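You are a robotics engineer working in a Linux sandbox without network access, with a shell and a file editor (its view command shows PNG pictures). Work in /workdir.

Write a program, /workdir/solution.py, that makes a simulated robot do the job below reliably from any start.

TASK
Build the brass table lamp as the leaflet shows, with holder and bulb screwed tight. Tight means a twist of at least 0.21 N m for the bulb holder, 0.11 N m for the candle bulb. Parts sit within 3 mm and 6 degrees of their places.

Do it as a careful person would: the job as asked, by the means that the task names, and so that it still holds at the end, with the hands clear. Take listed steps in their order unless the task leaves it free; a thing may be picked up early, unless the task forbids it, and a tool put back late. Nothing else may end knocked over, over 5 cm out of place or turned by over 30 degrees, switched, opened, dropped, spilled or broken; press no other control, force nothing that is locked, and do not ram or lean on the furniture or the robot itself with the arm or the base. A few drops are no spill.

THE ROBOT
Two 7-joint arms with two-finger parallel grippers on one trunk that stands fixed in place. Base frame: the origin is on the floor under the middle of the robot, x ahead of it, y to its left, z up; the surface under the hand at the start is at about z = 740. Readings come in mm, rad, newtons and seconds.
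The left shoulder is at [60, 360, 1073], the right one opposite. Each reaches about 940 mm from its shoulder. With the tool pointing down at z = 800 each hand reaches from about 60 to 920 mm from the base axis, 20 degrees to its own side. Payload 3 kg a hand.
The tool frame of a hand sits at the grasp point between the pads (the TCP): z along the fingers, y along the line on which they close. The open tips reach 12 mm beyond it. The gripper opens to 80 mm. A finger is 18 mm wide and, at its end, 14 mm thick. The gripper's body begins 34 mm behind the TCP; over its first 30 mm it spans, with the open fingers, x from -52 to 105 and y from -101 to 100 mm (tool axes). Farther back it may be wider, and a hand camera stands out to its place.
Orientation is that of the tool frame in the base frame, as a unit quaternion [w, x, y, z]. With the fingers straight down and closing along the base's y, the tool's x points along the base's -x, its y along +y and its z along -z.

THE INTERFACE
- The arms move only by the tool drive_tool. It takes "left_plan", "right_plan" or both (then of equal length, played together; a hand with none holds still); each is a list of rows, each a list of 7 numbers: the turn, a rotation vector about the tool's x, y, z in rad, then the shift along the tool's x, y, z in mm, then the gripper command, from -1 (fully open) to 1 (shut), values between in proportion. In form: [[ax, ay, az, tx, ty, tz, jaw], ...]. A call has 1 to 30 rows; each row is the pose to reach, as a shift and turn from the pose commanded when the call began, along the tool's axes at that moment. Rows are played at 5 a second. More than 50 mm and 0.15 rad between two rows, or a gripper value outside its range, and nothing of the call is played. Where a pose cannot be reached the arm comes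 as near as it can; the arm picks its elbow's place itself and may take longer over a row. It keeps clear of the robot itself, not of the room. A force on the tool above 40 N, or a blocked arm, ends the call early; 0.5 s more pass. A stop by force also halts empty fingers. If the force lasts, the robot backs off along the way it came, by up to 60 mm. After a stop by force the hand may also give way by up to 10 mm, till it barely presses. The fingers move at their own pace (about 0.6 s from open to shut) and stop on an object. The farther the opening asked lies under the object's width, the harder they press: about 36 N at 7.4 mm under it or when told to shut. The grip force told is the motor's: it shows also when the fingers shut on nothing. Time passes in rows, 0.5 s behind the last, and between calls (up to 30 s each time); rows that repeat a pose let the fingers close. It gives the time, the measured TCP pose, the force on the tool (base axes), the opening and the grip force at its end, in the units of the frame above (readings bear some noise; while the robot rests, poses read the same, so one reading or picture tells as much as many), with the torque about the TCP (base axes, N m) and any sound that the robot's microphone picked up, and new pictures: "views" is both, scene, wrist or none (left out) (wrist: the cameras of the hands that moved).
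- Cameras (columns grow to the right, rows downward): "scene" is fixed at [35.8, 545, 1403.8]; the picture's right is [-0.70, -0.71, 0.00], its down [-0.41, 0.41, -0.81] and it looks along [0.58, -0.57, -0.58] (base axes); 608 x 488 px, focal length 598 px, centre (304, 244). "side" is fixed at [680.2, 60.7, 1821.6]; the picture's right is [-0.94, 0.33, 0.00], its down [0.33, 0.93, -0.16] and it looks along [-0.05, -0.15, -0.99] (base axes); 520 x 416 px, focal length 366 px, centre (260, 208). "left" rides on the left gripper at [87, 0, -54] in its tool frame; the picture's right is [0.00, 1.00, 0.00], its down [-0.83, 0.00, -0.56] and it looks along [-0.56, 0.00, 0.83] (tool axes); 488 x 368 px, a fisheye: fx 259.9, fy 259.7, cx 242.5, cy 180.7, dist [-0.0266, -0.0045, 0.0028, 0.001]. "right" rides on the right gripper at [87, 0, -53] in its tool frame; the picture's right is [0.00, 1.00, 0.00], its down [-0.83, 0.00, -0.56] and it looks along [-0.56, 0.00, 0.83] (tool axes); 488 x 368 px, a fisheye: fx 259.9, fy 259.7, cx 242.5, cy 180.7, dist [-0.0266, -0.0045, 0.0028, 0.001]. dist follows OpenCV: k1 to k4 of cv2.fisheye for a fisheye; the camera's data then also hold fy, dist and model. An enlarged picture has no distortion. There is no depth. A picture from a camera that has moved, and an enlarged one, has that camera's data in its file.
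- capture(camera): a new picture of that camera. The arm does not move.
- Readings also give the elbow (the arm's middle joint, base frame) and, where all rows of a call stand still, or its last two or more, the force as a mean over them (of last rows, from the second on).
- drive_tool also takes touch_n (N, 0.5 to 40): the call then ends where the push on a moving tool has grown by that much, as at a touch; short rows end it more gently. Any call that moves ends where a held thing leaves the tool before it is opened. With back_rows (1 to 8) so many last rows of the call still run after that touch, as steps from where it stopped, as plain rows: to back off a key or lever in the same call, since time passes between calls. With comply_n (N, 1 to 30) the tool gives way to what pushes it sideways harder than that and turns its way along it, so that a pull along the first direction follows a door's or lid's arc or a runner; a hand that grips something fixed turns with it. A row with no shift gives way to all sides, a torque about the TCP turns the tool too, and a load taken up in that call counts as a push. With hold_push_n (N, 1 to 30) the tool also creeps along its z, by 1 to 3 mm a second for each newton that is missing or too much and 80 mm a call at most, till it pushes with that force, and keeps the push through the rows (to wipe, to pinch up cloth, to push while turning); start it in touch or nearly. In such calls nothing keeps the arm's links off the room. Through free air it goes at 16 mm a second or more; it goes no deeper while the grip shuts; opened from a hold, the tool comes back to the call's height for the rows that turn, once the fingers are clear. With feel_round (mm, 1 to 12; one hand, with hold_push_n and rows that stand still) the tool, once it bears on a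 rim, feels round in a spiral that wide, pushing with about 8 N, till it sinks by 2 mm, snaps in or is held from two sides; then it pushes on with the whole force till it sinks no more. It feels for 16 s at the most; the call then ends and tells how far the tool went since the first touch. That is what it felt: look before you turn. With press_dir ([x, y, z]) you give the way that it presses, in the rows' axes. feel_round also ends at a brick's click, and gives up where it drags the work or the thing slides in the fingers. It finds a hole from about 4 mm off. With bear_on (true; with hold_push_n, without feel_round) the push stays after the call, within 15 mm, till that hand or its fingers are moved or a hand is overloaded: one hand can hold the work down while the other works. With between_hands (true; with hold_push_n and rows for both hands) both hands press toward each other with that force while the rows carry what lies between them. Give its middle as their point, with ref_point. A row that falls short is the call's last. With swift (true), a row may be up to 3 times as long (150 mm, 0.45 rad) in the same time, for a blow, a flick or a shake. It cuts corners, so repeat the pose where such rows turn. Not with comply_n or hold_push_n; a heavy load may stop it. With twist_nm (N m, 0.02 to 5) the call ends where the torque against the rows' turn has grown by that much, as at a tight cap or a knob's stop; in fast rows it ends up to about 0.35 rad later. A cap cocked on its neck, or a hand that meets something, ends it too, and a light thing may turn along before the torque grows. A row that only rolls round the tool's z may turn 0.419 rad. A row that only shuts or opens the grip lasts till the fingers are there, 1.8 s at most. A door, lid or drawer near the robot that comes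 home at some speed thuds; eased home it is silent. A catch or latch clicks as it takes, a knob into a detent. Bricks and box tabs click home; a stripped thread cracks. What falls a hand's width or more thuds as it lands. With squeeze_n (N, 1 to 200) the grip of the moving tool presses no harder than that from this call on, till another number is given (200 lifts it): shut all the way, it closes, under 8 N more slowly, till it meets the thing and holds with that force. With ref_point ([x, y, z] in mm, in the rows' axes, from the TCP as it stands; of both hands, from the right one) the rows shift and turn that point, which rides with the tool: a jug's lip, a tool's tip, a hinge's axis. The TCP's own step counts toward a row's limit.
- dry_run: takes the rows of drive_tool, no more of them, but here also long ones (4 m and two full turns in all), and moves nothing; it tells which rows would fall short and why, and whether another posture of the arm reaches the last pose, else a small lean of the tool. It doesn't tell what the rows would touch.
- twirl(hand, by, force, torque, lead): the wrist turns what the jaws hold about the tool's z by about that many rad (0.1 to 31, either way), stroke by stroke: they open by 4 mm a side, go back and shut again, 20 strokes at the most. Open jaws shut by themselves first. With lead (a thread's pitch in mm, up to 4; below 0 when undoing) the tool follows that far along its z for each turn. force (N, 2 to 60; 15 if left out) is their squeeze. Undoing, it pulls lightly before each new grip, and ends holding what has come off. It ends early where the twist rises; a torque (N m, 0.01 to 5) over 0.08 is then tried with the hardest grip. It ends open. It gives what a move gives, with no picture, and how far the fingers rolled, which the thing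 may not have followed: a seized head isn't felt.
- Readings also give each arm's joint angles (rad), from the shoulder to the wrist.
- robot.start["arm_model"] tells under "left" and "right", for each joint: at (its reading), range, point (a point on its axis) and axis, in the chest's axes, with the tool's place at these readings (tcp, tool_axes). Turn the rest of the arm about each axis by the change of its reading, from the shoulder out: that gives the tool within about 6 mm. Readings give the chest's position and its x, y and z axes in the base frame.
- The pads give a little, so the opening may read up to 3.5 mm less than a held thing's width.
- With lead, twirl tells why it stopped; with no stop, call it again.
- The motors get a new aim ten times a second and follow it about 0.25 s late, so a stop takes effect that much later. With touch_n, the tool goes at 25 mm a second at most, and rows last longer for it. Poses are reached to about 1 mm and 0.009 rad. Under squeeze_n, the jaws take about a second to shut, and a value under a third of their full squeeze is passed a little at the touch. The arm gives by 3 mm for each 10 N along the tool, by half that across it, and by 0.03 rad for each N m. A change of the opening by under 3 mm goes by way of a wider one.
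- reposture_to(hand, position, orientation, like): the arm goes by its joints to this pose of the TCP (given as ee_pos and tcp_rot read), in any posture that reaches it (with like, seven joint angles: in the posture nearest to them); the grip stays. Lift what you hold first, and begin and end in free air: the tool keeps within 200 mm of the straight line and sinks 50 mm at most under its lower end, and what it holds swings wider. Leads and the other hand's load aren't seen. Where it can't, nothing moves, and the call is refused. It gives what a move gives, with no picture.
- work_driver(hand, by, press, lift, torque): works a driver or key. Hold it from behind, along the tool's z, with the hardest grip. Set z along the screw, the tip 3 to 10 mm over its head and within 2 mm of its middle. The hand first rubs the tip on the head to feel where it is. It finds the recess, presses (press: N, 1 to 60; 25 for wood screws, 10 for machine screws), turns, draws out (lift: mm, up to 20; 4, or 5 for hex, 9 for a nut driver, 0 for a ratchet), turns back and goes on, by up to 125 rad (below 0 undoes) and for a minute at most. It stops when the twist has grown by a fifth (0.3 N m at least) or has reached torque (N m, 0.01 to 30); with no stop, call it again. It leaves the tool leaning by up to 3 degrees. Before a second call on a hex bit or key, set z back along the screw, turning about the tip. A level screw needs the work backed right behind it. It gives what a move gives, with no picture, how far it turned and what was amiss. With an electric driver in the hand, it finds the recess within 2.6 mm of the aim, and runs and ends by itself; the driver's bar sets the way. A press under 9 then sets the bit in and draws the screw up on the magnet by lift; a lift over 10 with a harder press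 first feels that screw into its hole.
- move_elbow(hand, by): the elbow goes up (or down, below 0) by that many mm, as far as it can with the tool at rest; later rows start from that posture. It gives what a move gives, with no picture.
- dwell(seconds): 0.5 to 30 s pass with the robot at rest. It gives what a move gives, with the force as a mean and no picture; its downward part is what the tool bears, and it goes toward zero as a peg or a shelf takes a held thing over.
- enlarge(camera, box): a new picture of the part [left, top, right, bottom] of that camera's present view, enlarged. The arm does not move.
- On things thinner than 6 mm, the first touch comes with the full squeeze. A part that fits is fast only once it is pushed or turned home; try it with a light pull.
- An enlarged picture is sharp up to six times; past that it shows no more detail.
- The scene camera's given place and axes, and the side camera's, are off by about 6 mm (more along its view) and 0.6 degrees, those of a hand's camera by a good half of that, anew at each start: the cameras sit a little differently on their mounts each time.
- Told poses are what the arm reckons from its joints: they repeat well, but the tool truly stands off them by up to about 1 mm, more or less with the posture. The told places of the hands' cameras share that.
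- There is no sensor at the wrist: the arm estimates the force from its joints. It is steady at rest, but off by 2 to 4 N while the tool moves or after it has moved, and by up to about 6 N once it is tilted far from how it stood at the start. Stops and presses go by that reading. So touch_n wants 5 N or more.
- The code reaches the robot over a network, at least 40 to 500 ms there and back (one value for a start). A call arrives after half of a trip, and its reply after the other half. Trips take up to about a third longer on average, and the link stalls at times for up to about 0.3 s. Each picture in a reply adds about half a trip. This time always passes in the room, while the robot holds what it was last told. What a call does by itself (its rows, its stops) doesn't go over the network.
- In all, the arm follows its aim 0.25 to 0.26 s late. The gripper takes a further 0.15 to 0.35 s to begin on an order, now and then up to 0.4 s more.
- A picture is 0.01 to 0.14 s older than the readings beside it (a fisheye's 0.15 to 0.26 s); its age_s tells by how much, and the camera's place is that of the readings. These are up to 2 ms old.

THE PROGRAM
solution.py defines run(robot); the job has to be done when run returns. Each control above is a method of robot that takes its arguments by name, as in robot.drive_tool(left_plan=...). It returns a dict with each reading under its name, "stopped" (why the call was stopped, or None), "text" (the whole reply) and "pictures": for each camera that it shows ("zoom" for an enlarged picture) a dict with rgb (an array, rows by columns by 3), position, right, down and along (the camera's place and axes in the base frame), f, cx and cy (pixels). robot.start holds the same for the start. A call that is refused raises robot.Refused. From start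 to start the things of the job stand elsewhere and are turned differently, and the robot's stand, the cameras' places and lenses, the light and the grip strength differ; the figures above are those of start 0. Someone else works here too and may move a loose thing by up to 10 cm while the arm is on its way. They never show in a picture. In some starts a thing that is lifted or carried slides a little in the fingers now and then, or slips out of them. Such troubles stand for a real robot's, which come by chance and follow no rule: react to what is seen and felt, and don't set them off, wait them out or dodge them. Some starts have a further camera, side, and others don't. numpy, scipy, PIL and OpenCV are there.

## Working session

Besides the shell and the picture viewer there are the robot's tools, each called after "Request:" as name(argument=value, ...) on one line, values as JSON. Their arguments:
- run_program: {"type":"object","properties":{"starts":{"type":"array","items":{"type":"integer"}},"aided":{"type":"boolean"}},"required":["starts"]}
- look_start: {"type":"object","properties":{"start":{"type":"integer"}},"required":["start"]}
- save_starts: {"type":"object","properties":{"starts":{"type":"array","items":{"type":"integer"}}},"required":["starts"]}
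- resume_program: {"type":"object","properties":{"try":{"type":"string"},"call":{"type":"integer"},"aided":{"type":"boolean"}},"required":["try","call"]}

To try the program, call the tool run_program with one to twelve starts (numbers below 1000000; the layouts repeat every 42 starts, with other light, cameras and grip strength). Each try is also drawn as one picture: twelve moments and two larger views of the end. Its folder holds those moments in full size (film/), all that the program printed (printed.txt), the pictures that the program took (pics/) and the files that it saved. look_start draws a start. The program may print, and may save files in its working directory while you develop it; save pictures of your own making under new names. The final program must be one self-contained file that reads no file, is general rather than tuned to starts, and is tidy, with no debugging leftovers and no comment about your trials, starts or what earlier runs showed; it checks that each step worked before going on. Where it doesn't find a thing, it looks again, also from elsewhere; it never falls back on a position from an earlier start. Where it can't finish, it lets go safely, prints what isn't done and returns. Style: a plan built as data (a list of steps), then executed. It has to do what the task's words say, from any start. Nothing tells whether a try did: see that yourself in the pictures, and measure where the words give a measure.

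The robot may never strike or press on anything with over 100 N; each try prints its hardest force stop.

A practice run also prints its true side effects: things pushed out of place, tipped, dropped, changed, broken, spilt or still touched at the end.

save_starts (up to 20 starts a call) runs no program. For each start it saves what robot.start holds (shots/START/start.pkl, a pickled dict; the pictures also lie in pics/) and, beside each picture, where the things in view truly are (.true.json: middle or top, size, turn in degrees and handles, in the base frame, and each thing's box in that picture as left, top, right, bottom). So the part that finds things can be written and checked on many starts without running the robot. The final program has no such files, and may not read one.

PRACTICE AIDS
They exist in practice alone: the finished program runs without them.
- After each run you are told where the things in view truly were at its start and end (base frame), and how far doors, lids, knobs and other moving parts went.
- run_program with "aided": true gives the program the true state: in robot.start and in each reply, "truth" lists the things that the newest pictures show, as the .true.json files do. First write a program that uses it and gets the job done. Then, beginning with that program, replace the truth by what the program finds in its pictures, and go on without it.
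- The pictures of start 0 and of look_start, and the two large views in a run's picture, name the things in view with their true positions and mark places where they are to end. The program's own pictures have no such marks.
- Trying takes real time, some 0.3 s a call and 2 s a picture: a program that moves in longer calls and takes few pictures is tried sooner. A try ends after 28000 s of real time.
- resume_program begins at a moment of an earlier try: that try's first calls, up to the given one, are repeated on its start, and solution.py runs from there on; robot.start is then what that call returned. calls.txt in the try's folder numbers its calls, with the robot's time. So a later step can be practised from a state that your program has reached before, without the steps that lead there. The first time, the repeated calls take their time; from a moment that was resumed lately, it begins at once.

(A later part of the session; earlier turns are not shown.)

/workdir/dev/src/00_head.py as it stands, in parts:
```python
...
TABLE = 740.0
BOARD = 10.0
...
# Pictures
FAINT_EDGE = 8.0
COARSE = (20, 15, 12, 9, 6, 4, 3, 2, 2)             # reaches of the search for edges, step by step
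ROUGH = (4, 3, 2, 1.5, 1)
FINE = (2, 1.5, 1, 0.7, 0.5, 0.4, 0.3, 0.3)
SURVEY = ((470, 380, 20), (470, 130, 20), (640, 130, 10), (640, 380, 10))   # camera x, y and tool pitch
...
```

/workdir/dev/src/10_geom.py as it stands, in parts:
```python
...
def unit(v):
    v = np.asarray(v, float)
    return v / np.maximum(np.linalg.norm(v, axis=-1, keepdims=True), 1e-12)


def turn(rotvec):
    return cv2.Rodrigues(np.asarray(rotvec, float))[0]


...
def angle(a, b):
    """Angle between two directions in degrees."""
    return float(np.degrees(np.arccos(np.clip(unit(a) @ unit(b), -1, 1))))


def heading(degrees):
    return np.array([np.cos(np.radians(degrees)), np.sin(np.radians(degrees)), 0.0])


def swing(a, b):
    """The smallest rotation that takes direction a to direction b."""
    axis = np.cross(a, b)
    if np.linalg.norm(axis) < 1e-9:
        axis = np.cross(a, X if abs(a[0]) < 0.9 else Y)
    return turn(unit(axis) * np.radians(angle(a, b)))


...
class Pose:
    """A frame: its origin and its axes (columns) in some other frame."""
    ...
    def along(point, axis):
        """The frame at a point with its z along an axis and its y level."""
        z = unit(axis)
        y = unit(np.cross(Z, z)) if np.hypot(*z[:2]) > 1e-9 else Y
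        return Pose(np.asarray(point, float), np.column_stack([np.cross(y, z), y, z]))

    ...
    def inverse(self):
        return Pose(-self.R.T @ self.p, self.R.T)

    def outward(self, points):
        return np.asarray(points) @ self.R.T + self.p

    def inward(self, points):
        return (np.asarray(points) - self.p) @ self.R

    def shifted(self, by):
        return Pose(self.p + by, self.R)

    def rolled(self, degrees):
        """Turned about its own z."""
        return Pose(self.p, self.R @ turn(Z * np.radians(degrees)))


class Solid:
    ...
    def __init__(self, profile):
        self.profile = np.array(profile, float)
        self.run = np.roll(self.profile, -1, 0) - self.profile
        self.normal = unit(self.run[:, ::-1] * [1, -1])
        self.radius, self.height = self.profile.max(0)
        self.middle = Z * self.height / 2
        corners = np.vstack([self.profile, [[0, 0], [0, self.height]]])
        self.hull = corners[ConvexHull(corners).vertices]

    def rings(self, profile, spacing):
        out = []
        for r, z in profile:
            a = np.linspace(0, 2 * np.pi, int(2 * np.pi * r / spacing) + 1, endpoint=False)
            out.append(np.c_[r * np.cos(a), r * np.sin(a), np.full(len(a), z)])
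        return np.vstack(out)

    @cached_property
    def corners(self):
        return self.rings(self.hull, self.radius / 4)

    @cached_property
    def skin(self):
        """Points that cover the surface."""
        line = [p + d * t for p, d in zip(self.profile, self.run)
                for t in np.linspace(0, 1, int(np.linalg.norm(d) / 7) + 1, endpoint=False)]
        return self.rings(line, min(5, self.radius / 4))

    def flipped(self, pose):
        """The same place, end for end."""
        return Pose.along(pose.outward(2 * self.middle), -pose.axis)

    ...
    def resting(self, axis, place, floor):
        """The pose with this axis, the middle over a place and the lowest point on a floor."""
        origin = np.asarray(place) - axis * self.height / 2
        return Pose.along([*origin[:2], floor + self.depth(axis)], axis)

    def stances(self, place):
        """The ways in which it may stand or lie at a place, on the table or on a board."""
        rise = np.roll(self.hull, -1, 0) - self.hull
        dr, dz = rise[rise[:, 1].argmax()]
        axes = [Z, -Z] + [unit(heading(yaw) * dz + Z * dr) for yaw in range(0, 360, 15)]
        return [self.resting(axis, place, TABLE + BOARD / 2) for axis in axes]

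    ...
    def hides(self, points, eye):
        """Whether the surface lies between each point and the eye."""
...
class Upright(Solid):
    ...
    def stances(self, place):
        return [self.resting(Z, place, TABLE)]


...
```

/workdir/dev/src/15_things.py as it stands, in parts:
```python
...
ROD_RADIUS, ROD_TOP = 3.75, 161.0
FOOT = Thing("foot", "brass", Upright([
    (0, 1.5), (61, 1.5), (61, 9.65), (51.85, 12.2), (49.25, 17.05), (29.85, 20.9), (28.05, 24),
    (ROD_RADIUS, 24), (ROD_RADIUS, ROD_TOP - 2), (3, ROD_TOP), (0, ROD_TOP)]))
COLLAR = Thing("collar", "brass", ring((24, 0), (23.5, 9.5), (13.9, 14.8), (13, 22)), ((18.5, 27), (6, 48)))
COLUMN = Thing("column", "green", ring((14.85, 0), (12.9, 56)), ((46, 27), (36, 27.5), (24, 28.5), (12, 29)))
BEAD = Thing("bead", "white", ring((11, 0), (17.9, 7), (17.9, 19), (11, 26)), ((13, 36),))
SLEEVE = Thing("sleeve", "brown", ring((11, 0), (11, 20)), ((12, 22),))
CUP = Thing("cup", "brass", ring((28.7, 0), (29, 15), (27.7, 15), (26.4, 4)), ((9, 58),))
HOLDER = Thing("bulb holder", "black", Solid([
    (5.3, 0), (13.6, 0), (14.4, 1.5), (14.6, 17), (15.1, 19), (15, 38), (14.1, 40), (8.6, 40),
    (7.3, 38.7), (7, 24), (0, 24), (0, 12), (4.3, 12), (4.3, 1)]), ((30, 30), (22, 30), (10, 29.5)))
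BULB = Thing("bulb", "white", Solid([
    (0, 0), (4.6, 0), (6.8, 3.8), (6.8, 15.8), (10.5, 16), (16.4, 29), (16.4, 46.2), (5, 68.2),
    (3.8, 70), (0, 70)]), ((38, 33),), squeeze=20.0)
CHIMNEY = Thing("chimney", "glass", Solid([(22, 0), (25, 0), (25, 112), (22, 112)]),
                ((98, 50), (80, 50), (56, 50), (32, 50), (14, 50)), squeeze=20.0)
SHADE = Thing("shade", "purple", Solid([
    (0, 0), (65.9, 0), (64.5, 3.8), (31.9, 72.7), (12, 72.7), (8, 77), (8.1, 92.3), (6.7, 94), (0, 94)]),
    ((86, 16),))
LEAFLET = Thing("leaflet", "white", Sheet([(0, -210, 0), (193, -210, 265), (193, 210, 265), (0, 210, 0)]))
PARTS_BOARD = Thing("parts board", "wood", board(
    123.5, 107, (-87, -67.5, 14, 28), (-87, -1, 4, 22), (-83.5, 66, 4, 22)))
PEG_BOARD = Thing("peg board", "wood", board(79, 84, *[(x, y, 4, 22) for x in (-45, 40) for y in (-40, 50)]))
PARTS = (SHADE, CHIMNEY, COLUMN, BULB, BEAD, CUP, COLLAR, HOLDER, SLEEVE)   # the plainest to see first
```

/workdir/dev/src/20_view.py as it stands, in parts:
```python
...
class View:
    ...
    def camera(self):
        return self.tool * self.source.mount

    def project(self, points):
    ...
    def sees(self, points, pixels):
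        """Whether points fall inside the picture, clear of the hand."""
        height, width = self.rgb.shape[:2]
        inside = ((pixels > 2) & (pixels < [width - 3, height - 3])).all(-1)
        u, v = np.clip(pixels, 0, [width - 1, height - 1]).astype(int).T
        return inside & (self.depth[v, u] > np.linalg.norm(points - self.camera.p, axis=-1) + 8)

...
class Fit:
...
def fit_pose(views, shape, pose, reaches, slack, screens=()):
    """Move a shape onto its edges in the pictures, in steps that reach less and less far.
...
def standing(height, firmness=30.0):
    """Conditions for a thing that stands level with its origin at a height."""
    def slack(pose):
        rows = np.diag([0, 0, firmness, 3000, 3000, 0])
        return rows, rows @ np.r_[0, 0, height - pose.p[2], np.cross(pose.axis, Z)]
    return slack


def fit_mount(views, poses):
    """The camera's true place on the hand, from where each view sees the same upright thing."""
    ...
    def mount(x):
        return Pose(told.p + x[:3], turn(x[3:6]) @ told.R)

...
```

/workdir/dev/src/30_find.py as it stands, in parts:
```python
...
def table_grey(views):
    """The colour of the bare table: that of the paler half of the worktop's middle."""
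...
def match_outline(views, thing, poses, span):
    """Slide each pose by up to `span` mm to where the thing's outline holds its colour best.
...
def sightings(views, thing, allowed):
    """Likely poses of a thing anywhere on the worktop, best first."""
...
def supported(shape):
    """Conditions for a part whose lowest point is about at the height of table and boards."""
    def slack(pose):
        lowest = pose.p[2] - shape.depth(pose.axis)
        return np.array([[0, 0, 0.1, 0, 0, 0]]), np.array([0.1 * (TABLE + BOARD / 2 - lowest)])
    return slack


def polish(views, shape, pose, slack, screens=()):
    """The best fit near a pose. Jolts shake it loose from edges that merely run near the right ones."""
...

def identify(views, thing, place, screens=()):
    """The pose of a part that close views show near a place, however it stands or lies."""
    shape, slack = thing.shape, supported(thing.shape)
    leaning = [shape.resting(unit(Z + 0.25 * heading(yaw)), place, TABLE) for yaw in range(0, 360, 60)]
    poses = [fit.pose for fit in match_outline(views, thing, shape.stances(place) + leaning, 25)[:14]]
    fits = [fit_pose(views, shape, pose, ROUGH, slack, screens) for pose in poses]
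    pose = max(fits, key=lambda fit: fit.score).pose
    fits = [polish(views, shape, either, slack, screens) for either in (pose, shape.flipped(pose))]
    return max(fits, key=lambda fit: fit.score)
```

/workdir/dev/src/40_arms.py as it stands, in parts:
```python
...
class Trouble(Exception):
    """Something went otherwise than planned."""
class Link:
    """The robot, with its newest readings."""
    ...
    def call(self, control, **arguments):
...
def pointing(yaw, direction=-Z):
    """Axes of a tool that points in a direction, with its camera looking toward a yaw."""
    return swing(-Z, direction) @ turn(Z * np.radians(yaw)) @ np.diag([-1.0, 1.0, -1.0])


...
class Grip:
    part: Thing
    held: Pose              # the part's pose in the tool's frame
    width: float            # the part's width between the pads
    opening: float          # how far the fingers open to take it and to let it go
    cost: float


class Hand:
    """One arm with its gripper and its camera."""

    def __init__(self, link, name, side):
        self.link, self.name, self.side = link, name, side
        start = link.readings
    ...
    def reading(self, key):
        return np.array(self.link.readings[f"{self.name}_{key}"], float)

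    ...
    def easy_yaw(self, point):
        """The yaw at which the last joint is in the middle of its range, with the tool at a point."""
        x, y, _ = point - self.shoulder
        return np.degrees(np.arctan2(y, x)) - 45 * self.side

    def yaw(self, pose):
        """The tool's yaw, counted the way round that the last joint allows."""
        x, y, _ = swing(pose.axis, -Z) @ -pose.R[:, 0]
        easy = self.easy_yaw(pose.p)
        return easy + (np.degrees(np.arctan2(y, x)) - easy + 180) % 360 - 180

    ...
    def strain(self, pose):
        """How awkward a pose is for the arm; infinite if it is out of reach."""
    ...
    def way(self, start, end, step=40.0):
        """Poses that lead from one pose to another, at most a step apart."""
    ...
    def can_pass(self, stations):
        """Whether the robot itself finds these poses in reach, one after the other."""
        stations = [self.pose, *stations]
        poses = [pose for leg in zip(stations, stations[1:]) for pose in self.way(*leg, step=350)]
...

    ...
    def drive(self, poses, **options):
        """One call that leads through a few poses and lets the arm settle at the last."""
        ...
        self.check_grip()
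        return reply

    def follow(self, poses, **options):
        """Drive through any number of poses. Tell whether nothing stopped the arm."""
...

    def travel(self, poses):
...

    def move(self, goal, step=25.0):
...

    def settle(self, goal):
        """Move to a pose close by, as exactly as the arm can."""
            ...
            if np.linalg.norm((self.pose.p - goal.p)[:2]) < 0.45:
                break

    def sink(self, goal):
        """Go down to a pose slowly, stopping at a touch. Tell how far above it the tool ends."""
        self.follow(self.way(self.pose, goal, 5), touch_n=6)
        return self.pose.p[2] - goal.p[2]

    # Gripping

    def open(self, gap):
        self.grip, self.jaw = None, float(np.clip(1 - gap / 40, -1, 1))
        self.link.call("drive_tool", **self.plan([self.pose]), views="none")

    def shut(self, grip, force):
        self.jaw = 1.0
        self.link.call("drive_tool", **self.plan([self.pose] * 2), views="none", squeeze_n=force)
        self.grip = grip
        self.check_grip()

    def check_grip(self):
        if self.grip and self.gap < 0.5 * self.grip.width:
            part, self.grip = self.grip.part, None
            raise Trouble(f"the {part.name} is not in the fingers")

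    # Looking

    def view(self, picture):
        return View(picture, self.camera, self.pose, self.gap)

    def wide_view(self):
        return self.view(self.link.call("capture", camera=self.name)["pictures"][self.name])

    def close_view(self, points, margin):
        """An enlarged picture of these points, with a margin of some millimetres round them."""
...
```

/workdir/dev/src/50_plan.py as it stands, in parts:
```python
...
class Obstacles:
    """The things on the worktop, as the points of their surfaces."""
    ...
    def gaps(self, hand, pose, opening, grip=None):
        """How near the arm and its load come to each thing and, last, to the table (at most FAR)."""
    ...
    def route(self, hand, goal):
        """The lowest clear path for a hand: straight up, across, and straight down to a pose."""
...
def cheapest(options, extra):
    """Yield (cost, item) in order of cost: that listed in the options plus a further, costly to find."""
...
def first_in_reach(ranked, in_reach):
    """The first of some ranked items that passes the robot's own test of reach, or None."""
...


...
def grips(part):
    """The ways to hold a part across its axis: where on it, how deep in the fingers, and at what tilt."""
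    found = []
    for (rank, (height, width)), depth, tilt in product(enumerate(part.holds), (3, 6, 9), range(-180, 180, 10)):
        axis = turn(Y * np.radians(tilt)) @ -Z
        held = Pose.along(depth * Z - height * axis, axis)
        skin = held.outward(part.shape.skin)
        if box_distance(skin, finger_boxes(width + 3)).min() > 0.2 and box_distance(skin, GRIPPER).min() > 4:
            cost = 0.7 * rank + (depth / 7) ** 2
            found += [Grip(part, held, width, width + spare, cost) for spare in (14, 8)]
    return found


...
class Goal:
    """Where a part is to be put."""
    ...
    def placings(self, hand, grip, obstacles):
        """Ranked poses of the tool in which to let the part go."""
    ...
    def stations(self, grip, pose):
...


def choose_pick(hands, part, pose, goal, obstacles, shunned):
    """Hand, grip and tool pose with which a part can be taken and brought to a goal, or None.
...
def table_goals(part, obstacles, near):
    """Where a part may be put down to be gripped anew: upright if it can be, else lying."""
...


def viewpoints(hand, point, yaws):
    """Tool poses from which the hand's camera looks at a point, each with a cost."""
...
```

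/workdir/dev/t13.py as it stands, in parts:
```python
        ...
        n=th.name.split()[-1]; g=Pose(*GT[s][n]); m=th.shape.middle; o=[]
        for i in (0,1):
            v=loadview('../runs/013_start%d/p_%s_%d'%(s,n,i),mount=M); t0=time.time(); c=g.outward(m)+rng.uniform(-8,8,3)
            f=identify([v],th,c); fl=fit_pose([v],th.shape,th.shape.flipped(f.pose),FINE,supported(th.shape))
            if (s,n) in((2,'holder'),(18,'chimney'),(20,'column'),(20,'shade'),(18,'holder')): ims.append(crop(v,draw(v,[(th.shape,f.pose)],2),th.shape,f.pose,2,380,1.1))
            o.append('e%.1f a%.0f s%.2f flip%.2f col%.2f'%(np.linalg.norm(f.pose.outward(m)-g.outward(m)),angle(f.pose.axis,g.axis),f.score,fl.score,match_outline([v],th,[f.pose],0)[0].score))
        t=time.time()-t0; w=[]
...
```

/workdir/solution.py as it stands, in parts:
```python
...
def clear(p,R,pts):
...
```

```bash
cd /workdir/dev/src; python3 - <<'E'
s=open('10_geom.py').read()
old=s[s.index('    @cached_property\n    def skin(self):\n        """Points that cover'):s.index('    def flipped')]
s=s.replace(old,'''    def surface(self, spacing):
        """Points that cover the surface."""
        line = [p + d * t for p, d in zip(self.profile, self.run)
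                for t in np.linspace(0, 1, int(np.linalg.norm(d) / spacing) + 1, endpoint=False)]
        return self.rings(line, min(spacing, self.radius / 4))

    @cached_property
    def skin(self):
        return self.surface(6)

''')
open('10_geom.py','w').write(s)
s=open('50_plan.py').read()
s=s.replace('''    found = []
    for (rank,''','''    found, surface = [], part.shape.surface(2)
    for (rank,''').replace("skin = held.outward(part.shape.skin)\n        if box","skin = held.outward(surface)\n        if box")
open('50_plan.py','w').write(s)
E
cat > 60_work.py <<'E'


# --------------------------------------------------------------------------- the work

@dataclass(frozen=True)
class Thread:
    lead: float             # mm a turn
    play: float             # how far above its seat the part stands before it is turned
    tight: float            # the twist that the task asks for, N m
    nudge: float            # degrees by which it is tightened between two readings


@dataclass(frozen=True)
class Step:
    title: str
    action: object
    part: Thing = None
    seat: float = 0.0       # height of the part's lower end over the table, in the finished lamp
    thread: Thread = None


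class Workshop:
    """The two hands, what is known of the worktop, and the things that can be done there."""

    def __init__(self, robot):
        self.link = Link(robot)
        self.hands = [Hand(self.link, "left", 1), Hand(self.link, "right", -1)]
        self.poses = {}         # where each thing is that is known and not in a hand
        self.lamp = [FOOT]      # what the lamp consists of so far
        self.shunned = []       # tool poses in which the present part could not be taken

    # Getting about

    def obstacles(self):
        return Obstacles(self.poses)

    def go(self, hand, goal):
        for other in self.hands:
            if other is not hand:
                self.park(other)
        hand.travel(self.obstacles().route(hand, goal))

    def park(self, hand):
        if np.linalg.norm(hand.pose.p - hand.rest.p) > 10:
            hand.travel(self.obstacles().route(hand, hand.rest))

    def nearest_hand(self, point):
        return min(self.hands, key=lambda hand: np.linalg.norm(point - hand.shoulder))

    def laden_hand(self):
        return next((hand for hand in self.hands if hand.grip), None)

    # Looking

    def screens(self, thing, hand=None):
        """The solids that may hide a thing."""
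        solids = [(other.shape, pose) for other, pose in self.poses.items()
                  if other is not thing and isinstance(other.shape, Solid)
                  and np.linalg.norm((pose.p - self.poses[thing].p)[:2]) < 200]
        return solids + ([(hand.grip.part.shape, hand.pose * hand.grip.held)] if hand and hand.grip else [])

    def choose_view(self, hand, thing, options):
        """The best of some tool poses from which to look at a thing, or None."""
        obstacles, lens = self.obstacles(), hand.view(hand.lens)
        points = self.poses[thing].outward(thing.shape.corners)
        screens = [] if thing is FOOT else self.screens(thing)

        def extra(pose):
            if np.isinf(hand.strain(pose)) or obstacles.gaps(hand, pose, hand.gap, hand.grip).min() < 12:
                return np.inf
            lens.tool = pose
            seen = lens.sees(points, lens.project(points))
            for solid, place in screens + ([(hand.grip.part.shape, pose * hand.grip.held)] if hand.grip else []):
                seen &= ~solid.hides(place.inward(points), place.inward(lens.camera.p))
            return hand.strain(pose) + 20 * (1 - seen.mean()) ** 2

        return first_in_reach(cheapest(options, extra), lambda pose: hand.can_pass([pose]))

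    def look_round(self, hand, thing, sides, point=None):
        """Bring the hand's camera to look at a thing from some sides in turn, pausing at each."""
        point = self.poses[thing].outward(thing.shape.middle) if point is None else point
        if hand.yaw(hand.pose) > hand.easy_yaw(point):
            sides = sides[::-1]
        for side in sides:
            yaws = [(abs(off) / 30, side + off) for off in (-30, -15, 0, 15, 30)]
            pose = self.choose_view(hand, thing, viewpoints(hand, point, yaws))
            if pose:
                self.go(hand, pose)
                yield

    def outline(self, *things):
        return np.vstack([self.poses[thing].outward(thing.shape.corners) for thing in things])

    def survey(self):
        """Wide pictures of the whole worktop."""
        views = []
        for hand in sorted(self.hands, key=lambda hand: -np.linalg.norm(hand.pose.p - hand.rest.p)):
            for x, y, pitch in SURVEY:
                R = pointing(0, turn(Y * np.radians(pitch)) @ -Z)
                self.go(hand, Pose([x, y * hand.side, 1140] - R @ hand.camera.mount.p, R))
                views.append(hand.wide_view())
            if hand.camera.grey is None:
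                hand.camera.grey = table_grey(views[-len(SURVEY):])
        return views

    def search(self, views, thing, near=None):
        """Where wide views show a thing, best first, leaving out places that others are known to take."""
        def allowed(points):
            room = np.ones(points.shape[:-1], bool)
            for other, pose in self.poses.items():
                if other is LEAFLET and thing is not LEAFLET:
                    x, y, _ = np.moveaxis(pose.inward(points), -1, 0)
                    room &= (x < 0) | (np.abs(y) > 215 + 0.5 * x)
                elif other is not thing and isinstance(other.shape, Solid) and isinstance(thing.shape, Solid):
                    room &= np.linalg.norm((points - pose.outward(other.shape.middle))[..., :2], axis=-1) > other.shape.radius
            return room if near is None else room & (np.linalg.norm((points - near)[..., :2], axis=-1) < 140)

        fits = [fit for fit in sightings(views, thing, allowed) if allowed(fit.pose.outward(thing.shape.middle))]
        if isinstance(thing.shape, Sheet):
            fits = [Fit(fit_pose(views, thing.shape, fit.pose, COARSE, standing(TABLE)).pose, fit.score) for fit in fits[:1]]
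        return [fit for fit in fits if fit.score > 0.1]

    def note(self, thing, pose):
        """Record where a thing is; what is mounted on the foot goes with it."""
        if thing is FOOT:
            pose = Pose.along([*pose.p[:2], TABLE], Z)
            for part in self.lamp[1:]:
                self.poses[part] = self.poses[part].shifted(pose.p - self.poses[FOOT].p)
        self.poses[thing] = pose

    def find_missing(self, views, things):
        for thing in things:
            if thing not in self.poses:
                for fit in self.search(views, thing)[:1]:
                    self.note(thing, fit.pose)

    def recheck(self, views, things):
        """Follow those things that wide views no longer show where they were."""
        for thing in things:
            pose = self.poses[thing]
            middle = pose.outward(thing.shape.middle)[None]
            if sum(view.sees(middle, view.project(middle))[0] for view in views) >= min(len(views), 2):
                score = match_outline(views, thing, [pose], 5)[0].score
                for fit in self.search(views, thing, middle[0])[:1] if score < 0.3 else []:
                    if fit.score > score + 0.15:
                        self.note(thing, fit.pose)

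    def unmounted(self, but=None):
        return [thing for thing in self.poses if thing is not but and thing not in self.lamp[1:]]

    def confirm(self, part, pose):
        """Look closely at a place where a part may be. Tell whether it is there, and note how it lies."""
        self.poses[part] = pose
        place = pose.outward(part.shape.middle)
        hand, close, wide = self.nearest_hand(place), [], []
        bounds = place + np.linalg.norm([part.shape.radius, part.shape.middle[2]]) * np.vstack([np.eye(3), -np.eye(3)])
        for _ in self.look_round(hand, part, (-85, 0, 85)):
            close.append(hand.close_view(bounds, 15))
            wide.append(hand.wide_view())
        fit = identify(close, part, place, self.screens(part)) if close else Fit(pose, 0)
        if fit.score < RECOGNISED:
            del self.poses[part]
        else:
            self.poses[part] = fit.pose
            self.recheck(wide, [thing for thing in self.unmounted(but=part)
                                if np.linalg.norm(self.poses[thing].outward(thing.shape.middle) - place) < 330])
        return part in self.poses

    def locate(self, part):
        """Find out exactly where a loose part is: where it was last seen, or else anywhere."""
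        if part in self.poses and self.confirm(part, self.poses[part]):
            return
        views = self.survey()
        self.recheck(views, self.unmounted())
        if not any(self.confirm(part, fit.pose) for fit in self.search(views, part)):
            raise Trouble(f"the {part.name} is not to be seen")

    def calibrate(self, hand):
        """Find the camera's true place on the hand from how it sees the foot from several sides."""
        views = [hand.close_view(self.outline(FOOT), 15) for _ in self.look_round(hand, FOOT, (-110, -55, 0, 55, 110))]
        fits = []
        for view in views:
            fit = fit_pose([view], FOOT.shape, self.poses[FOOT], (8, 6, 4, 3, 2, 1.5, 1, 1), standing(TABLE, 0.1))
            fits.append(fit_pose([view], FOOT.shape, fit.pose, FINE[2:], free))
        good = [(view, fit.pose) for view, fit in zip(views, fits) if fit.score > 0.3]
        if len(good) < 3:
            raise Trouble("the foot is not to be seen")
        hand.camera.mount = fit_mount(*zip(*good))
        self.note(FOOT, fit_pose(views, FOOT.shape, self.poses[FOOT], (8, 6) + ROUGH + FINE, standing(TABLE)).pose)

    def get_bearings(self, step):
        """Set up the cameras and find out where everything is."""
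        self.poses.clear()
        self.find_missing(self.survey(), (LEAFLET, FOOT))
        if FOOT not in self.poses:
            raise Trouble("the foot is not to be seen")
        for hand in self.hands[::-1]:
            self.calibrate(hand)
        views = self.survey()
        self.poses.pop(LEAFLET, None)
        self.find_missing(views, (LEAFLET, PARTS_BOARD, PEG_BOARD, *PARTS))

    # Taking parts and putting them down

    def take(self, part, goals):
        """Pick up a part whose pose is known, in a grip that suits the first possible of some goals."""
        obstacles, pose = self.obstacles(), self.poses[part]
        picks = (choose_pick(self.hands, part, pose, goal, obstacles, self.shunned) for goal in goals)
        hand, grip, tool = next(filter(None, picks), (None,) * 3)
        if not hand:
            return None
        hand.open(grip.opening)
        self.go(hand, tool.shifted(28 * Z))
        view = hand.close_view(self.outline(part), 10)
        fit = fit_pose([view], part.shape, pose, ROUGH + FINE, keeping(pose), self.screens(part))
        if fit.score < 0.2 or np.linalg.norm(fit.pose.p - pose.p) > 5:
            raise Trouble(f"the {part.name} is not where it was")
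        tool = tool.shifted((fit.pose.p - pose.p) * [1, 1, 0])
        hand.move(tool.shifted(24 * Z))
        self.shunned.append(tool)
        if hand.sink(tool) > 2:
            raise Trouble(f"the fingers met something beside the {part.name}")
        hand.settle(tool)
        del self.poses[part]
        hand.shut(grip, part.squeeze)
        hand.move(hand.pose.shifted(25 * Z), 10)
        self.shunned.clear()
        return hand

    def make_room(self, part):
        """Move aside the nearest loose part, which keeps the fingers from this one."""
        tree = cKDTree(self.poses[part].outward(part.shape.skin))
        loose = [other for other in self.unmounted(but=part) if other.holds]
        for other in sorted(loose, key=lambda other: tree.query(self.outline(other))[0].min())[:2]:
            self.locate(other)
            hand = self.take(other, table_goals(other, self.obstacles(), self.poses[other].p))
            if hand:
                return self.put_down(hand)
        raise Trouble(f"there is no way to take the {part.name}")

    def measure_grip(self, hand):
        """See how the part really sits in the fingers."""
        part, tool = hand.grip.part, hand.pose
        expected = tool * hand.grip.held
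        fit = fit_held([hand.close_view(expected.outward(part.shape.corners), 8)], part.shape, expected, tool)
        if fit.score > 0.2:
            hand.grip = replace(hand.grip, held=tool.inverse() * fit.pose)

    def choose_placing(self, hand, goal):
        ranked = goal.placings(hand, hand.grip, self.obstacles())
        return first_in_reach(ranked, lambda pose: hand.can_pass(goal.stations(hand.grip, pose)))

    def let_go(self, hand):
        """Open the fingers and rise clear of the part."""
        part = hand.grip.part
        self.poses[part] = hand.pose * hand.grip.held
        hand.open(hand.grip.opening)
        hand.move(hand.pose.shifted(40 * Z), 12)

    def put_down(self, hand):
        """Put the held part on a free place of the table."""
        for goal in table_goals(hand.grip.part, self.obstacles(), hand.pose.p):
            pose = self.choose_placing(hand, goal)
            if pose:
                target = pose * hand.grip.held
                self.go(hand, pose.shifted(goal.hover * Z))
                self.measure_grip(hand)
                pose = hand.holding_at(target)
                hand.move(pose.shifted(10 * Z))
                if hand.sink(pose.shifted(-3 * Z)) > 9:
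                    raise Trouble(f"the {hand.grip.part.name} met something above the table")
                return self.let_go(hand)
        raise Trouble(f"there is no place to put the {hand.grip.part.name} down")

    # Mounting parts

    def seat(self, step):
        return self.poses[FOOT].shifted(step.seat * Z)

    def lamp_goal(self, step):
        top = self.outline(*self.lamp)[:, 2].max()
        return Goal([(0, self.seat(step))], top + 20 - TABLE - step.seat, 3.5 if step.thread else 95,
                    ROD_TOP - step.seat if step.part in RINGS else 0)

    def fetch(self, step):
        """Get the step's part into a hand that can mount it as it holds it."""
        part = step.part
        for _ in range(5):
            hand, goal = self.laden_hand(), self.lamp_goal(step)
            if not hand:
                self.locate(part)
                goals = [self.lamp_goal(step), *table_goals(part, self.obstacles(), self.poses[part].p)]
                if not self.take(part, goals):
                    self.make_room(part)
            elif hand.grip.part is part and self.choose_placing(hand, goal) and (hand.grip.axial or not step.thread):
                return hand
            else:
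                self.put_down(hand)
        raise Trouble(f"no grip on the {part.name} suits")

    def measure_foot(self, hand, hover):
        """See exactly where the foot is, from as near to the hovering pose as its load allows."""
        aside = unit(np.cross(Z, hover.R[:, 0] + hover.axis))
        options = [(abs(shift) / 60, hover.shifted(shift * aside)) for shift in (0, -100, 100, -160, 160)]
        options += viewpoints(hand, self.poses[FOOT].p + 50 * Z, [(2, yaw) for yaw in range(-90, 91, 45)])
        self.go(hand, self.choose_view(hand, FOOT, options) or hover)
        view = hand.close_view(self.outline(FOOT), 10)
        fit = fit_pose([view], FOOT.shape, self.poses[FOOT], (8, 6) + ROUGH + FINE, standing(TABLE), self.screens(FOOT, hand))
        if fit.score < 0.3:
            self.recheck(self.survey(), self.unmounted())
            raise Trouble("the foot is not where it was")
        self.note(FOOT, fit.pose)

    def lower_onto_lamp(self, step):
        """Bring the step's part over the lamp and lower it as far as it goes. Give the hand that holds it."""
        hand = self.fetch(step)
        goal, foot = self.lamp_goal(step), self.poses[FOOT].p
        hover = goal.stations(hand.grip, self.choose_placing(hand, goal))[0]
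        self.measure_foot(hand, hover)
        self.go(hand, hover.shifted(self.poses[FOOT].p - foot))
        self.measure_grip(hand)
        if step.thread and not hand.grip.axial:
            raise Trouble(f"the {step.part.name} sits askew in the fingers")
        seated = hand.holding_at(self.seat(step))
        rise = step.thread.play if step.thread else goal.rise(hand.grip)
        end = seated.shifted((rise if rise and not step.thread else rise - 3) * Z)
        hand.settle(seated.shifted((goal.hover - 14) * Z))
        hand.sink(end)
        if hand.pose.p[2] > seated.p[2] + rise + 2.5:
            hand.feel_in()
            hand.sink(Pose(np.r_[hand.pose.p[:2], end.p[2]], hand.pose.R))
        if hand.pose.p[2] > seated.p[2] + rise + 2.5:
            raise Trouble(f"the {step.part.name} does not go down into place")
        return hand

    def inspect(self, step):
        """Check in pictures that the step's part sits in its place."""
        part = step.part
        self.poses[part] = self.seat(step)
        hand = max(self.hands, key=lambda hand: np.linalg.norm(hand.pose.p - hand.rest.p))
        point = self.poses[FOOT].p + 0.6 * (step.seat + part.shape.height) * Z
        views = [hand.close_view(self.outline(FOOT, part), 8) for _ in self.look_round(hand, part, (-45, 45), point)]
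        foot = fit_pose(views, FOOT.shape, self.poses[FOOT], ROUGH + FINE, standing(TABLE), self.screens(FOOT))
        self.note(FOOT, foot.pose)
        fit = fit_pose(views, part.shape, self.seat(step), ROUGH + FINE, free, self.screens(part))
        off, lean = np.linalg.norm(fit.pose.p - self.seat(step).p), angle(fit.pose.axis, Z)
        print(f"The {part.name} is {off:.1f} mm and {lean:.1f} degrees off its place.", fit.score, foot.score, fit.pose.p - self.seat(step).p)
        self.poses[part] = self.seat(step)
        self.lamp.append(part)

    def put_on(self, step):
        self.let_go(self.lower_onto_lamp(step))
        self.inspect(step)

    def screw_in(self, step):
        hand = self.lower_onto_lamp(step)
        grip, thread = hand.grip, step.thread
        for by in (30, 10):
            if hand.twirl(by, thread.lead, thread.tight + 0.04):
                break
        twist = hand.tighten(grip, thread.nudge, thread.tight + 0.06)
        print(f"The {step.part.name} is tight at {twist:.2f} N m.")
        self.let_go(hand)
        self.inspect(step)

    def clear_away(self, step):
        for hand in self.hands:
            self.park(hand)

    # Carrying out the plan

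    def back_off(self):
        """After a trouble, raise the hands clear of the things."""
        for hand in self.hands:
            if hand.pose.p[2] < 1000:
                hand.follow(hand.way(hand.pose, hand.pose.shifted(max(900 - hand.pose.p[2], 30) * Z), 20))

    def do(self, step):
        """Carry out a step, trying again after a trouble. Tell whether it is done."""
        for attempt in range(6):
            try:
                if attempt:
                    self.back_off()
                step.action(self, step)
                return True
            except Trouble as trouble:
                print(f"{step.title}: {trouble}.")
        return False
E
cat > 70_run.py <<'E'


PLAN = [
    Step("Find the foot and the parts", Workshop.get_bearings),
    Step("Slide the collar onto the rod", Workshop.put_on, COLLAR, 24),
    Step("Slide the column on, narrow end up", Workshop.put_on, COLUMN, 46),
    Step("Slide the bead on", Workshop.put_on, BEAD, 102),
    Step("Slide the sleeve on", Workshop.put_on, SLEEVE, 128),
    Step("Slide the cup on, open side up", Workshop.put_on, CUP, 148),
    Step("Screw the bulb holder tight", Workshop.screw_in, HOLDER, 152, Thread(1.25, 4.7, 0.21, 2.0)),
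    Step("Screw the bulb tight", Workshop.screw_in, BULB, 176, Thread(2.9, 11.0, 0.11, 1.0)),
    Step("Stand the chimney in the cup", Workshop.put_on, CHIMNEY, 152),
    Step("Set the shade on the chimney", Workshop.put_on, SHADE, 194),
    Step("Take the hands away", Workshop.clear_away),
]


def run(robot):
    workshop = Workshop(robot)
    for number, step in enumerate(PLAN):
        if not workshop.do(step):
            print("Not done: " + "; ".join(left.title for left in PLAN[number:]) + ".")
            return
    print("The lamp is built.")
E
python3 - <<'E'
s=open('15_things.py').read()
s+="RINGS = (COLLAR, COLUMN, BEAD, SLEEVE, CUP)\n"
open('15_things.py','w').write(s)
s=open('00_head.py').read()
s=s.replace("FAINT_EDGE = 8.0\n","FAINT_EDGE = 8.0\nRECOGNISED = 0.25\n")
open('00_head.py','w').write(s)
s=open('40_arms.py').read()
s=s.replace('''    cost: float

''','''    cost: float

    @property
    def axial(self):
        """Whether the part's axis is that of the tool, so that the wrist can screw it."""
        return angle(self.held.axis, -Z) < 3.5 and np.linalg.norm(self.held.inward(np.zeros(3))[:2]) < 1.5

''',1)
s=s.replace('''    # Gripping
''','''    def feel_in(self):
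        """Feel round for the hole or the pin that the held part has missed by a little."""
        self.drive([self.pose], hold_push_n=7, feel_round=4, press_dir=(-Z @ self.pose.R).tolist())

    # Gripping

    def holding_at(self, target):
        """The tool pose, turned as little as possible, in which the held part is at a target."""
        R = swing(self.pose.R @ self.grip.held.axis, target.axis) @ self.pose.R
        return Pose(target.p - R @ self.grip.held.p, R)
''')
s=s.replace('''    # Looking
''','''    # Screwing

    def twirl(self, by, lead, torque):
        """Spin a part along its thread, ending with the fingers open. Tell whether it has come home."""
        reply = self.link.call("twirl", hand=self.name, by=by, force=15, lead=lead, torque=torque)
        self.grip, self.jaw = None, 1 - self.gap / 40
        return "rose to the torque" in reply["text"]

    def nudge(self, degrees):
        """Turn the tool a little about its axis and read the twist against that."""
        self.drive([self.pose.rolled(degrees)])
        return self.reading("torque")[2]

    def tighten(self, grip, degrees, torque):
        """Turn a part on in small steps until it bears a torque. Give the mean of the last readings."""
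        self.move(self.pose.rolled(-25))
        idle = np.mean([self.nudge(degrees) for _ in range(10)])
        self.shut(grip, 200)
        twists = []
        while len(twists) < 6 or (np.mean(twists[-6:]) < torque and len(twists) < 14):
            twists.append(self.nudge(degrees) - idle)
        return float(np.mean(twists[-6:]))

    # Looking
''')
open('40_arms.py','w').write(s)
s=open('30_find.py').read()
s=s[:s.index('def identify')]+'''def identify(views, thing, place, screens=()):
    """The pose of a part that close views show near a place, however it stands or lies."""
    shape, slack = thing.shape, supported(thing.shape)

    def judged(fit):
        return Fit(fit.pose, np.sqrt(fit.score * max(match_outline(views, thing, [fit.pose], 0)[0].score, 0)))

    leaning = [shape.resting(unit(Z + 0.25 * heading(yaw)), place, TABLE) for yaw in range(0, 360, 60)]
    poses = [fit.pose for fit in match_outline(views, thing, shape.stances(place) + leaning, 25)[:10]]
    fits = [judged(fit_pose(views, shape, pose.shifted(floor * Z), ROUGH + FINE[3:6], slack, screens))
            for pose in poses for floor in (-BOARD / 2, BOARD / 2)]
    pose = max(fits, key=lambda fit: fit.score).pose
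    fits = [polish(views, shape, either, slack, screens) for either in (pose, shape.flipped(pose))]
    fit = judged(max(fits, key=lambda fit: fit.score))
    axis = -fit.pose.axis if shape.reversible and fit.pose.axis[2] < -0.5 else fit.pose.axis
    axis = Z if angle(axis, Z) < 3 else axis
    return Fit(Pose.along(fit.pose.outward(shape.middle) - axis * shape.middle[2], axis), fit.score)


def keeping(known):
    """Conditions for a part that has the height and the axis of a known pose."""
    def slack(pose):
        rows = np.diag([0, 0, 2, 300, 300, 300])
        return rows, rows @ np.r_[0, 0, known.p[2] - pose.p[2], np.cross(pose.axis, known.axis)]
    return slack


def fit_held(views, shape, expected, tool):
    """The pose of a part between the pads, which may have slid and swung from where it is expected."""
    across = tool.R[:, 1]

    def slack(pose):
        shift = expected.outward(shape.middle) - pose.outward(shape.middle)
        swung = np.cross(pose.axis, expected.axis)
        rows = np.diag([0.3] * 3 + [15] * 3)
        return rows, rows @ np.r_[shift, swung]

    starts = [Pose(tool.p + turn(across * swung) @ (expected.p - tool.p) - slid * Z, turn(across * swung) @ expected.R)
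              for swung in (0, -0.15, 0.15) for slid in (0, 5)]
    fits = [fit_pose(views, shape, pose, ROUGH + FINE, slack) for pose in starts]
    return max(fits, key=lambda fit: fit.score)
'''
open('30_find.py','w').write(s)
s=open('10_geom.py').read()
s=s.replace('''        self.hull = corners[ConvexHull(corners).vertices]
''','''        self.hull = corners[ConvexHull(corners).vertices]
        self.reversible = all((r, self.height - z) in profile for r, z in profile)
''')
open('10_geom.py','w').write(s)
E
cd ..; cat > build.sh <<'E'
#!/bin/bash
# ./build.sh [debug]  -> ../solution.py
cd /workdir/dev; cat src/*.py > ../solution.py
if [ -n "$1" ]; then cat debug.py >> ../solution.py; fi
python3 -m py_compile ../solution.py
E
chmod +x build.sh; export OMP_NUM_THREADS=1; sed -i 's/for i in (0,1):/for i in (0,):/; s/v=loadview(.*mount=M); t0/vs=[loadview("..\/runs\/013_start%d\/p_%s_%d"%(s,n,i),mount=M) for i in (0,1)]; v=vs[0]; t0/; s/identify(\[v\]/identify(vs/g; s/fit_pose(\[v\]/fit_pose(vs/; s/match_outline(\[v\]/match_outline(vs/g' t13.py; time python3 t13.py collar column bead sleeve cup holder bulb chimney shade
```

```text
2 collar 0 ['e0.8 a0 s0.73 flip0.24 col0.87'] 1.7s ['cup 0.31/0.57']
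2 column 92 ['e2.1 a5 s0.78 flip0.29 col0.92'] 1.6s []
2 bead 0 ['e1.0 a0 s0.76 flip0.58 col0.78'] 1.6s ['bulb 0.41/0.67', 'chimney 0.07/0.06']
2 sleeve 0 ['e1.5 a0 s0.77 flip0.62 col0.74'] 1.4s ['bulb holder 0.12/0.11']
2 cup 0 ['e1.3 a0 s0.80 flip0.34 col0.87'] 1.8s ['collar 0.33/0.45']
2 holder 89 ['e1.6 a172 s0.62 flip0.49 col0.65'] 2.4s ['sleeve 0.02/0.00']
2 bulb 0 ['e1.5 a0 s0.75 flip0.28 col0.82'] 1.9s ['bead 0.33/0.71', 'chimney 0.01/0.00']
2 chimney 0 ['e1.1 a0 s0.79 flip0.78 col0.80'] 1.8s ['bead 0.03/0.00', 'bulb 0.00/-0.00']
2 shade 7 ['e3.1 a0 s0.69 flip0.01 col0.79'] 1.9s []
13 collar 0 ['e3.9 a0 s0.76 flip0.19 col0.90'] 1.8s ['cup 0.29/0.48']
13 column 0 ['e1.5 a0 s0.85 flip0.16 col0.91'] 1.6s []
13 bead 0 ['e0.6 a58 s0.40 flip0.19 col0.69'] 1.8s ['bulb 0.46/0.69', 'chimney 0.11/0.05']
13 sleeve 0 ['e2.5 a0 s0.76 flip0.57 col0.75'] 1.4s ['bulb holder 0.10/0.07']
13 cup 18 ['e3.4 a2 s0.69 flip0.21 col0.89'] 1.7s ['collar 0.32/0.40']
13 holder 0 ['e2.8 a0 s0.63 flip0.24 col0.80'] 2.3s ['sleeve 0.05/0.01']
13 bulb 0 ['e4.4 a0 s0.67 flip0.24 col0.79'] 1.8s ['bead 0.35/0.71', 'chimney 0.06/0.03']
13 chimney 0 ['e2.0 a0 s0.77 flip0.72 col0.83'] 1.6s ['bead 0.03/0.01', 'bulb 0.03/0.01']
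13 shade 0 ['e1.3 a0 s0.63 flip0.03 col0.79'] 1.7s []
18 collar 0 ['e1.1 a0 s0.73 flip0.22 col0.88'] 1.6s ['cup 0.33/0.53']
18 column 0 ['e2.2 a0 s0.78 flip0.18 col0.91'] 1.5s []
18 bead 0 ['e1.8 a0 s0.75 flip0.60 col0.76'] 1.6s ['bulb 0.44/0.68', 'chimney 0.07/0.05']
18 sleeve 0 ['e1.6 a0 s0.74 flip0.59 col0.71'] 1.4s ['bulb holder 0.14/0.12']
18 cup 0 ['e2.5 a0 s0.78 flip0.32 col0.87'] 1.8s ['collar 0.21/0.20']
18 holder 0 ['e2.0 a0 s0.50 flip0.27 col0.50'] 2.5s ['sleeve 0.26/0.43']
18 bulb 0 ['e1.0 a0 s0.70 flip0.28 col0.75'] 1.9s ['bead 0.31/0.68', 'chimney 0.04/0.03']
18 chimney 90 ['e2.9 a3 s0.51 flip0.35 col0.73'] 1.6s ['bead 0.17/0.15', 'bulb 0.13/0.18']
18 shade 4 ['e2.0 a1 s0.64 flip0.03 col0.79'] 1.8s []
20 collar 0 ['e0.7 a0 s0.74 flip0.21 col0.88'] 1.7s ['cup 0.32/0.52']
20 column 91 ['e1.4 a173 s0.79 flip0.31 col0.92'] 1.6s []
20 bead 88 ['e0.4 a3 s0.64 flip0.50 col0.72'] 1.7s ['bulb 0.35/0.61', 'chimney 0.14/0.13']
20 sleeve 0 ['e2.6 a0 s0.72 flip0.52 col0.75'] 1.5s ['bulb holder 0.10/0.08']
20 cup 0 ['e1.7 a0 s0.75 flip0.28 col0.87'] 1.7s ['collar 0.30/0.47']
20 holder 0 ['e2.2 a0 s0.58 flip0.25 col0.62'] 2.4s ['sleeve 0.22/0.32']
20 bulb 0 ['e1.7 a0 s0.71 flip0.27 col0.80'] 1.8s ['bead 0.31/0.71', 'chimney 0.07/0.04']
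20 chimney 0 ['e1.5 a0 s0.77 flip0.68 col0.85'] 1.7s ['bead 0.03/0.01', 'bulb 0.04/0.02']
20 shade 7 ['e2.9 a0 s0.63 flip0.01 col0.79'] 1.7s []
real	2m5.538s
user	2m5.053s
sys	0m0.400s
```

```bash
cd /workdir; df -h . | tail -1; du -sh runs; ls runs/013_start2/pics | head; head -5 runs/013_start2/calls.txt | cut -c1-200; grep -n enlarge runs/013_start2/calls.txt | head -2 | cut -c1-200; ls runs/013_start2/film | head -20; ls runs/008_start1/pics | head -5; grep -m3 "name" runs/008_start1/printed.txt | cut -c1-300
```

```text
/dev/vda        252G  2.1G   80G   3% /
378M	runs
000_left.json
000_left.png
000_right.json
000_right.png
000_scene.json
000_scene.png
000_side.json
000_side.png
001_left.json
001_left.png
1 1.5 s drive_tool
2 1.7 s enlarge
3 1.9 s enlarge
4 4.7 s drive_tool
5 4.9 s enlarge
2:2 1.7 s enlarge
3:3 1.9 s enlarge
00_0s.png
01_11s.png
02_18s.png
03_31s.png
04_37s.png
05_48s.png
06_54s.png
07_69s.png
08_75s.png
09_89s.png
10_94s.png
11_107s.png
000_left.json
000_left.png
000_right.json
000_right.png
000_scene.json
{'name': 'lamp foot', 'centre': [506.0, 3.0, 821.0], 'size': [124.0, 124.0, 161.0], 'yaw': 32.0, 'tilt': 0, 'foot_top_z': [740.0, 901.0]}
{'name': 'lamp collar', 'centre': [506.0, 3.0, 775.0], 'size': [48.0, 48.0, 22.0], 'yaw': 23.0, 'tilt': 0, 'foot_top_z': [764.0, 786.0]}
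{'name': 'lamp foot', 'centre': [506.0, 3.0, 821.0], 'size': [124.0, 124.0, 161.0], 'yaw': 32.0, 'tilt': 0, 'foot_top_z': [740.0, 901.0]}
```

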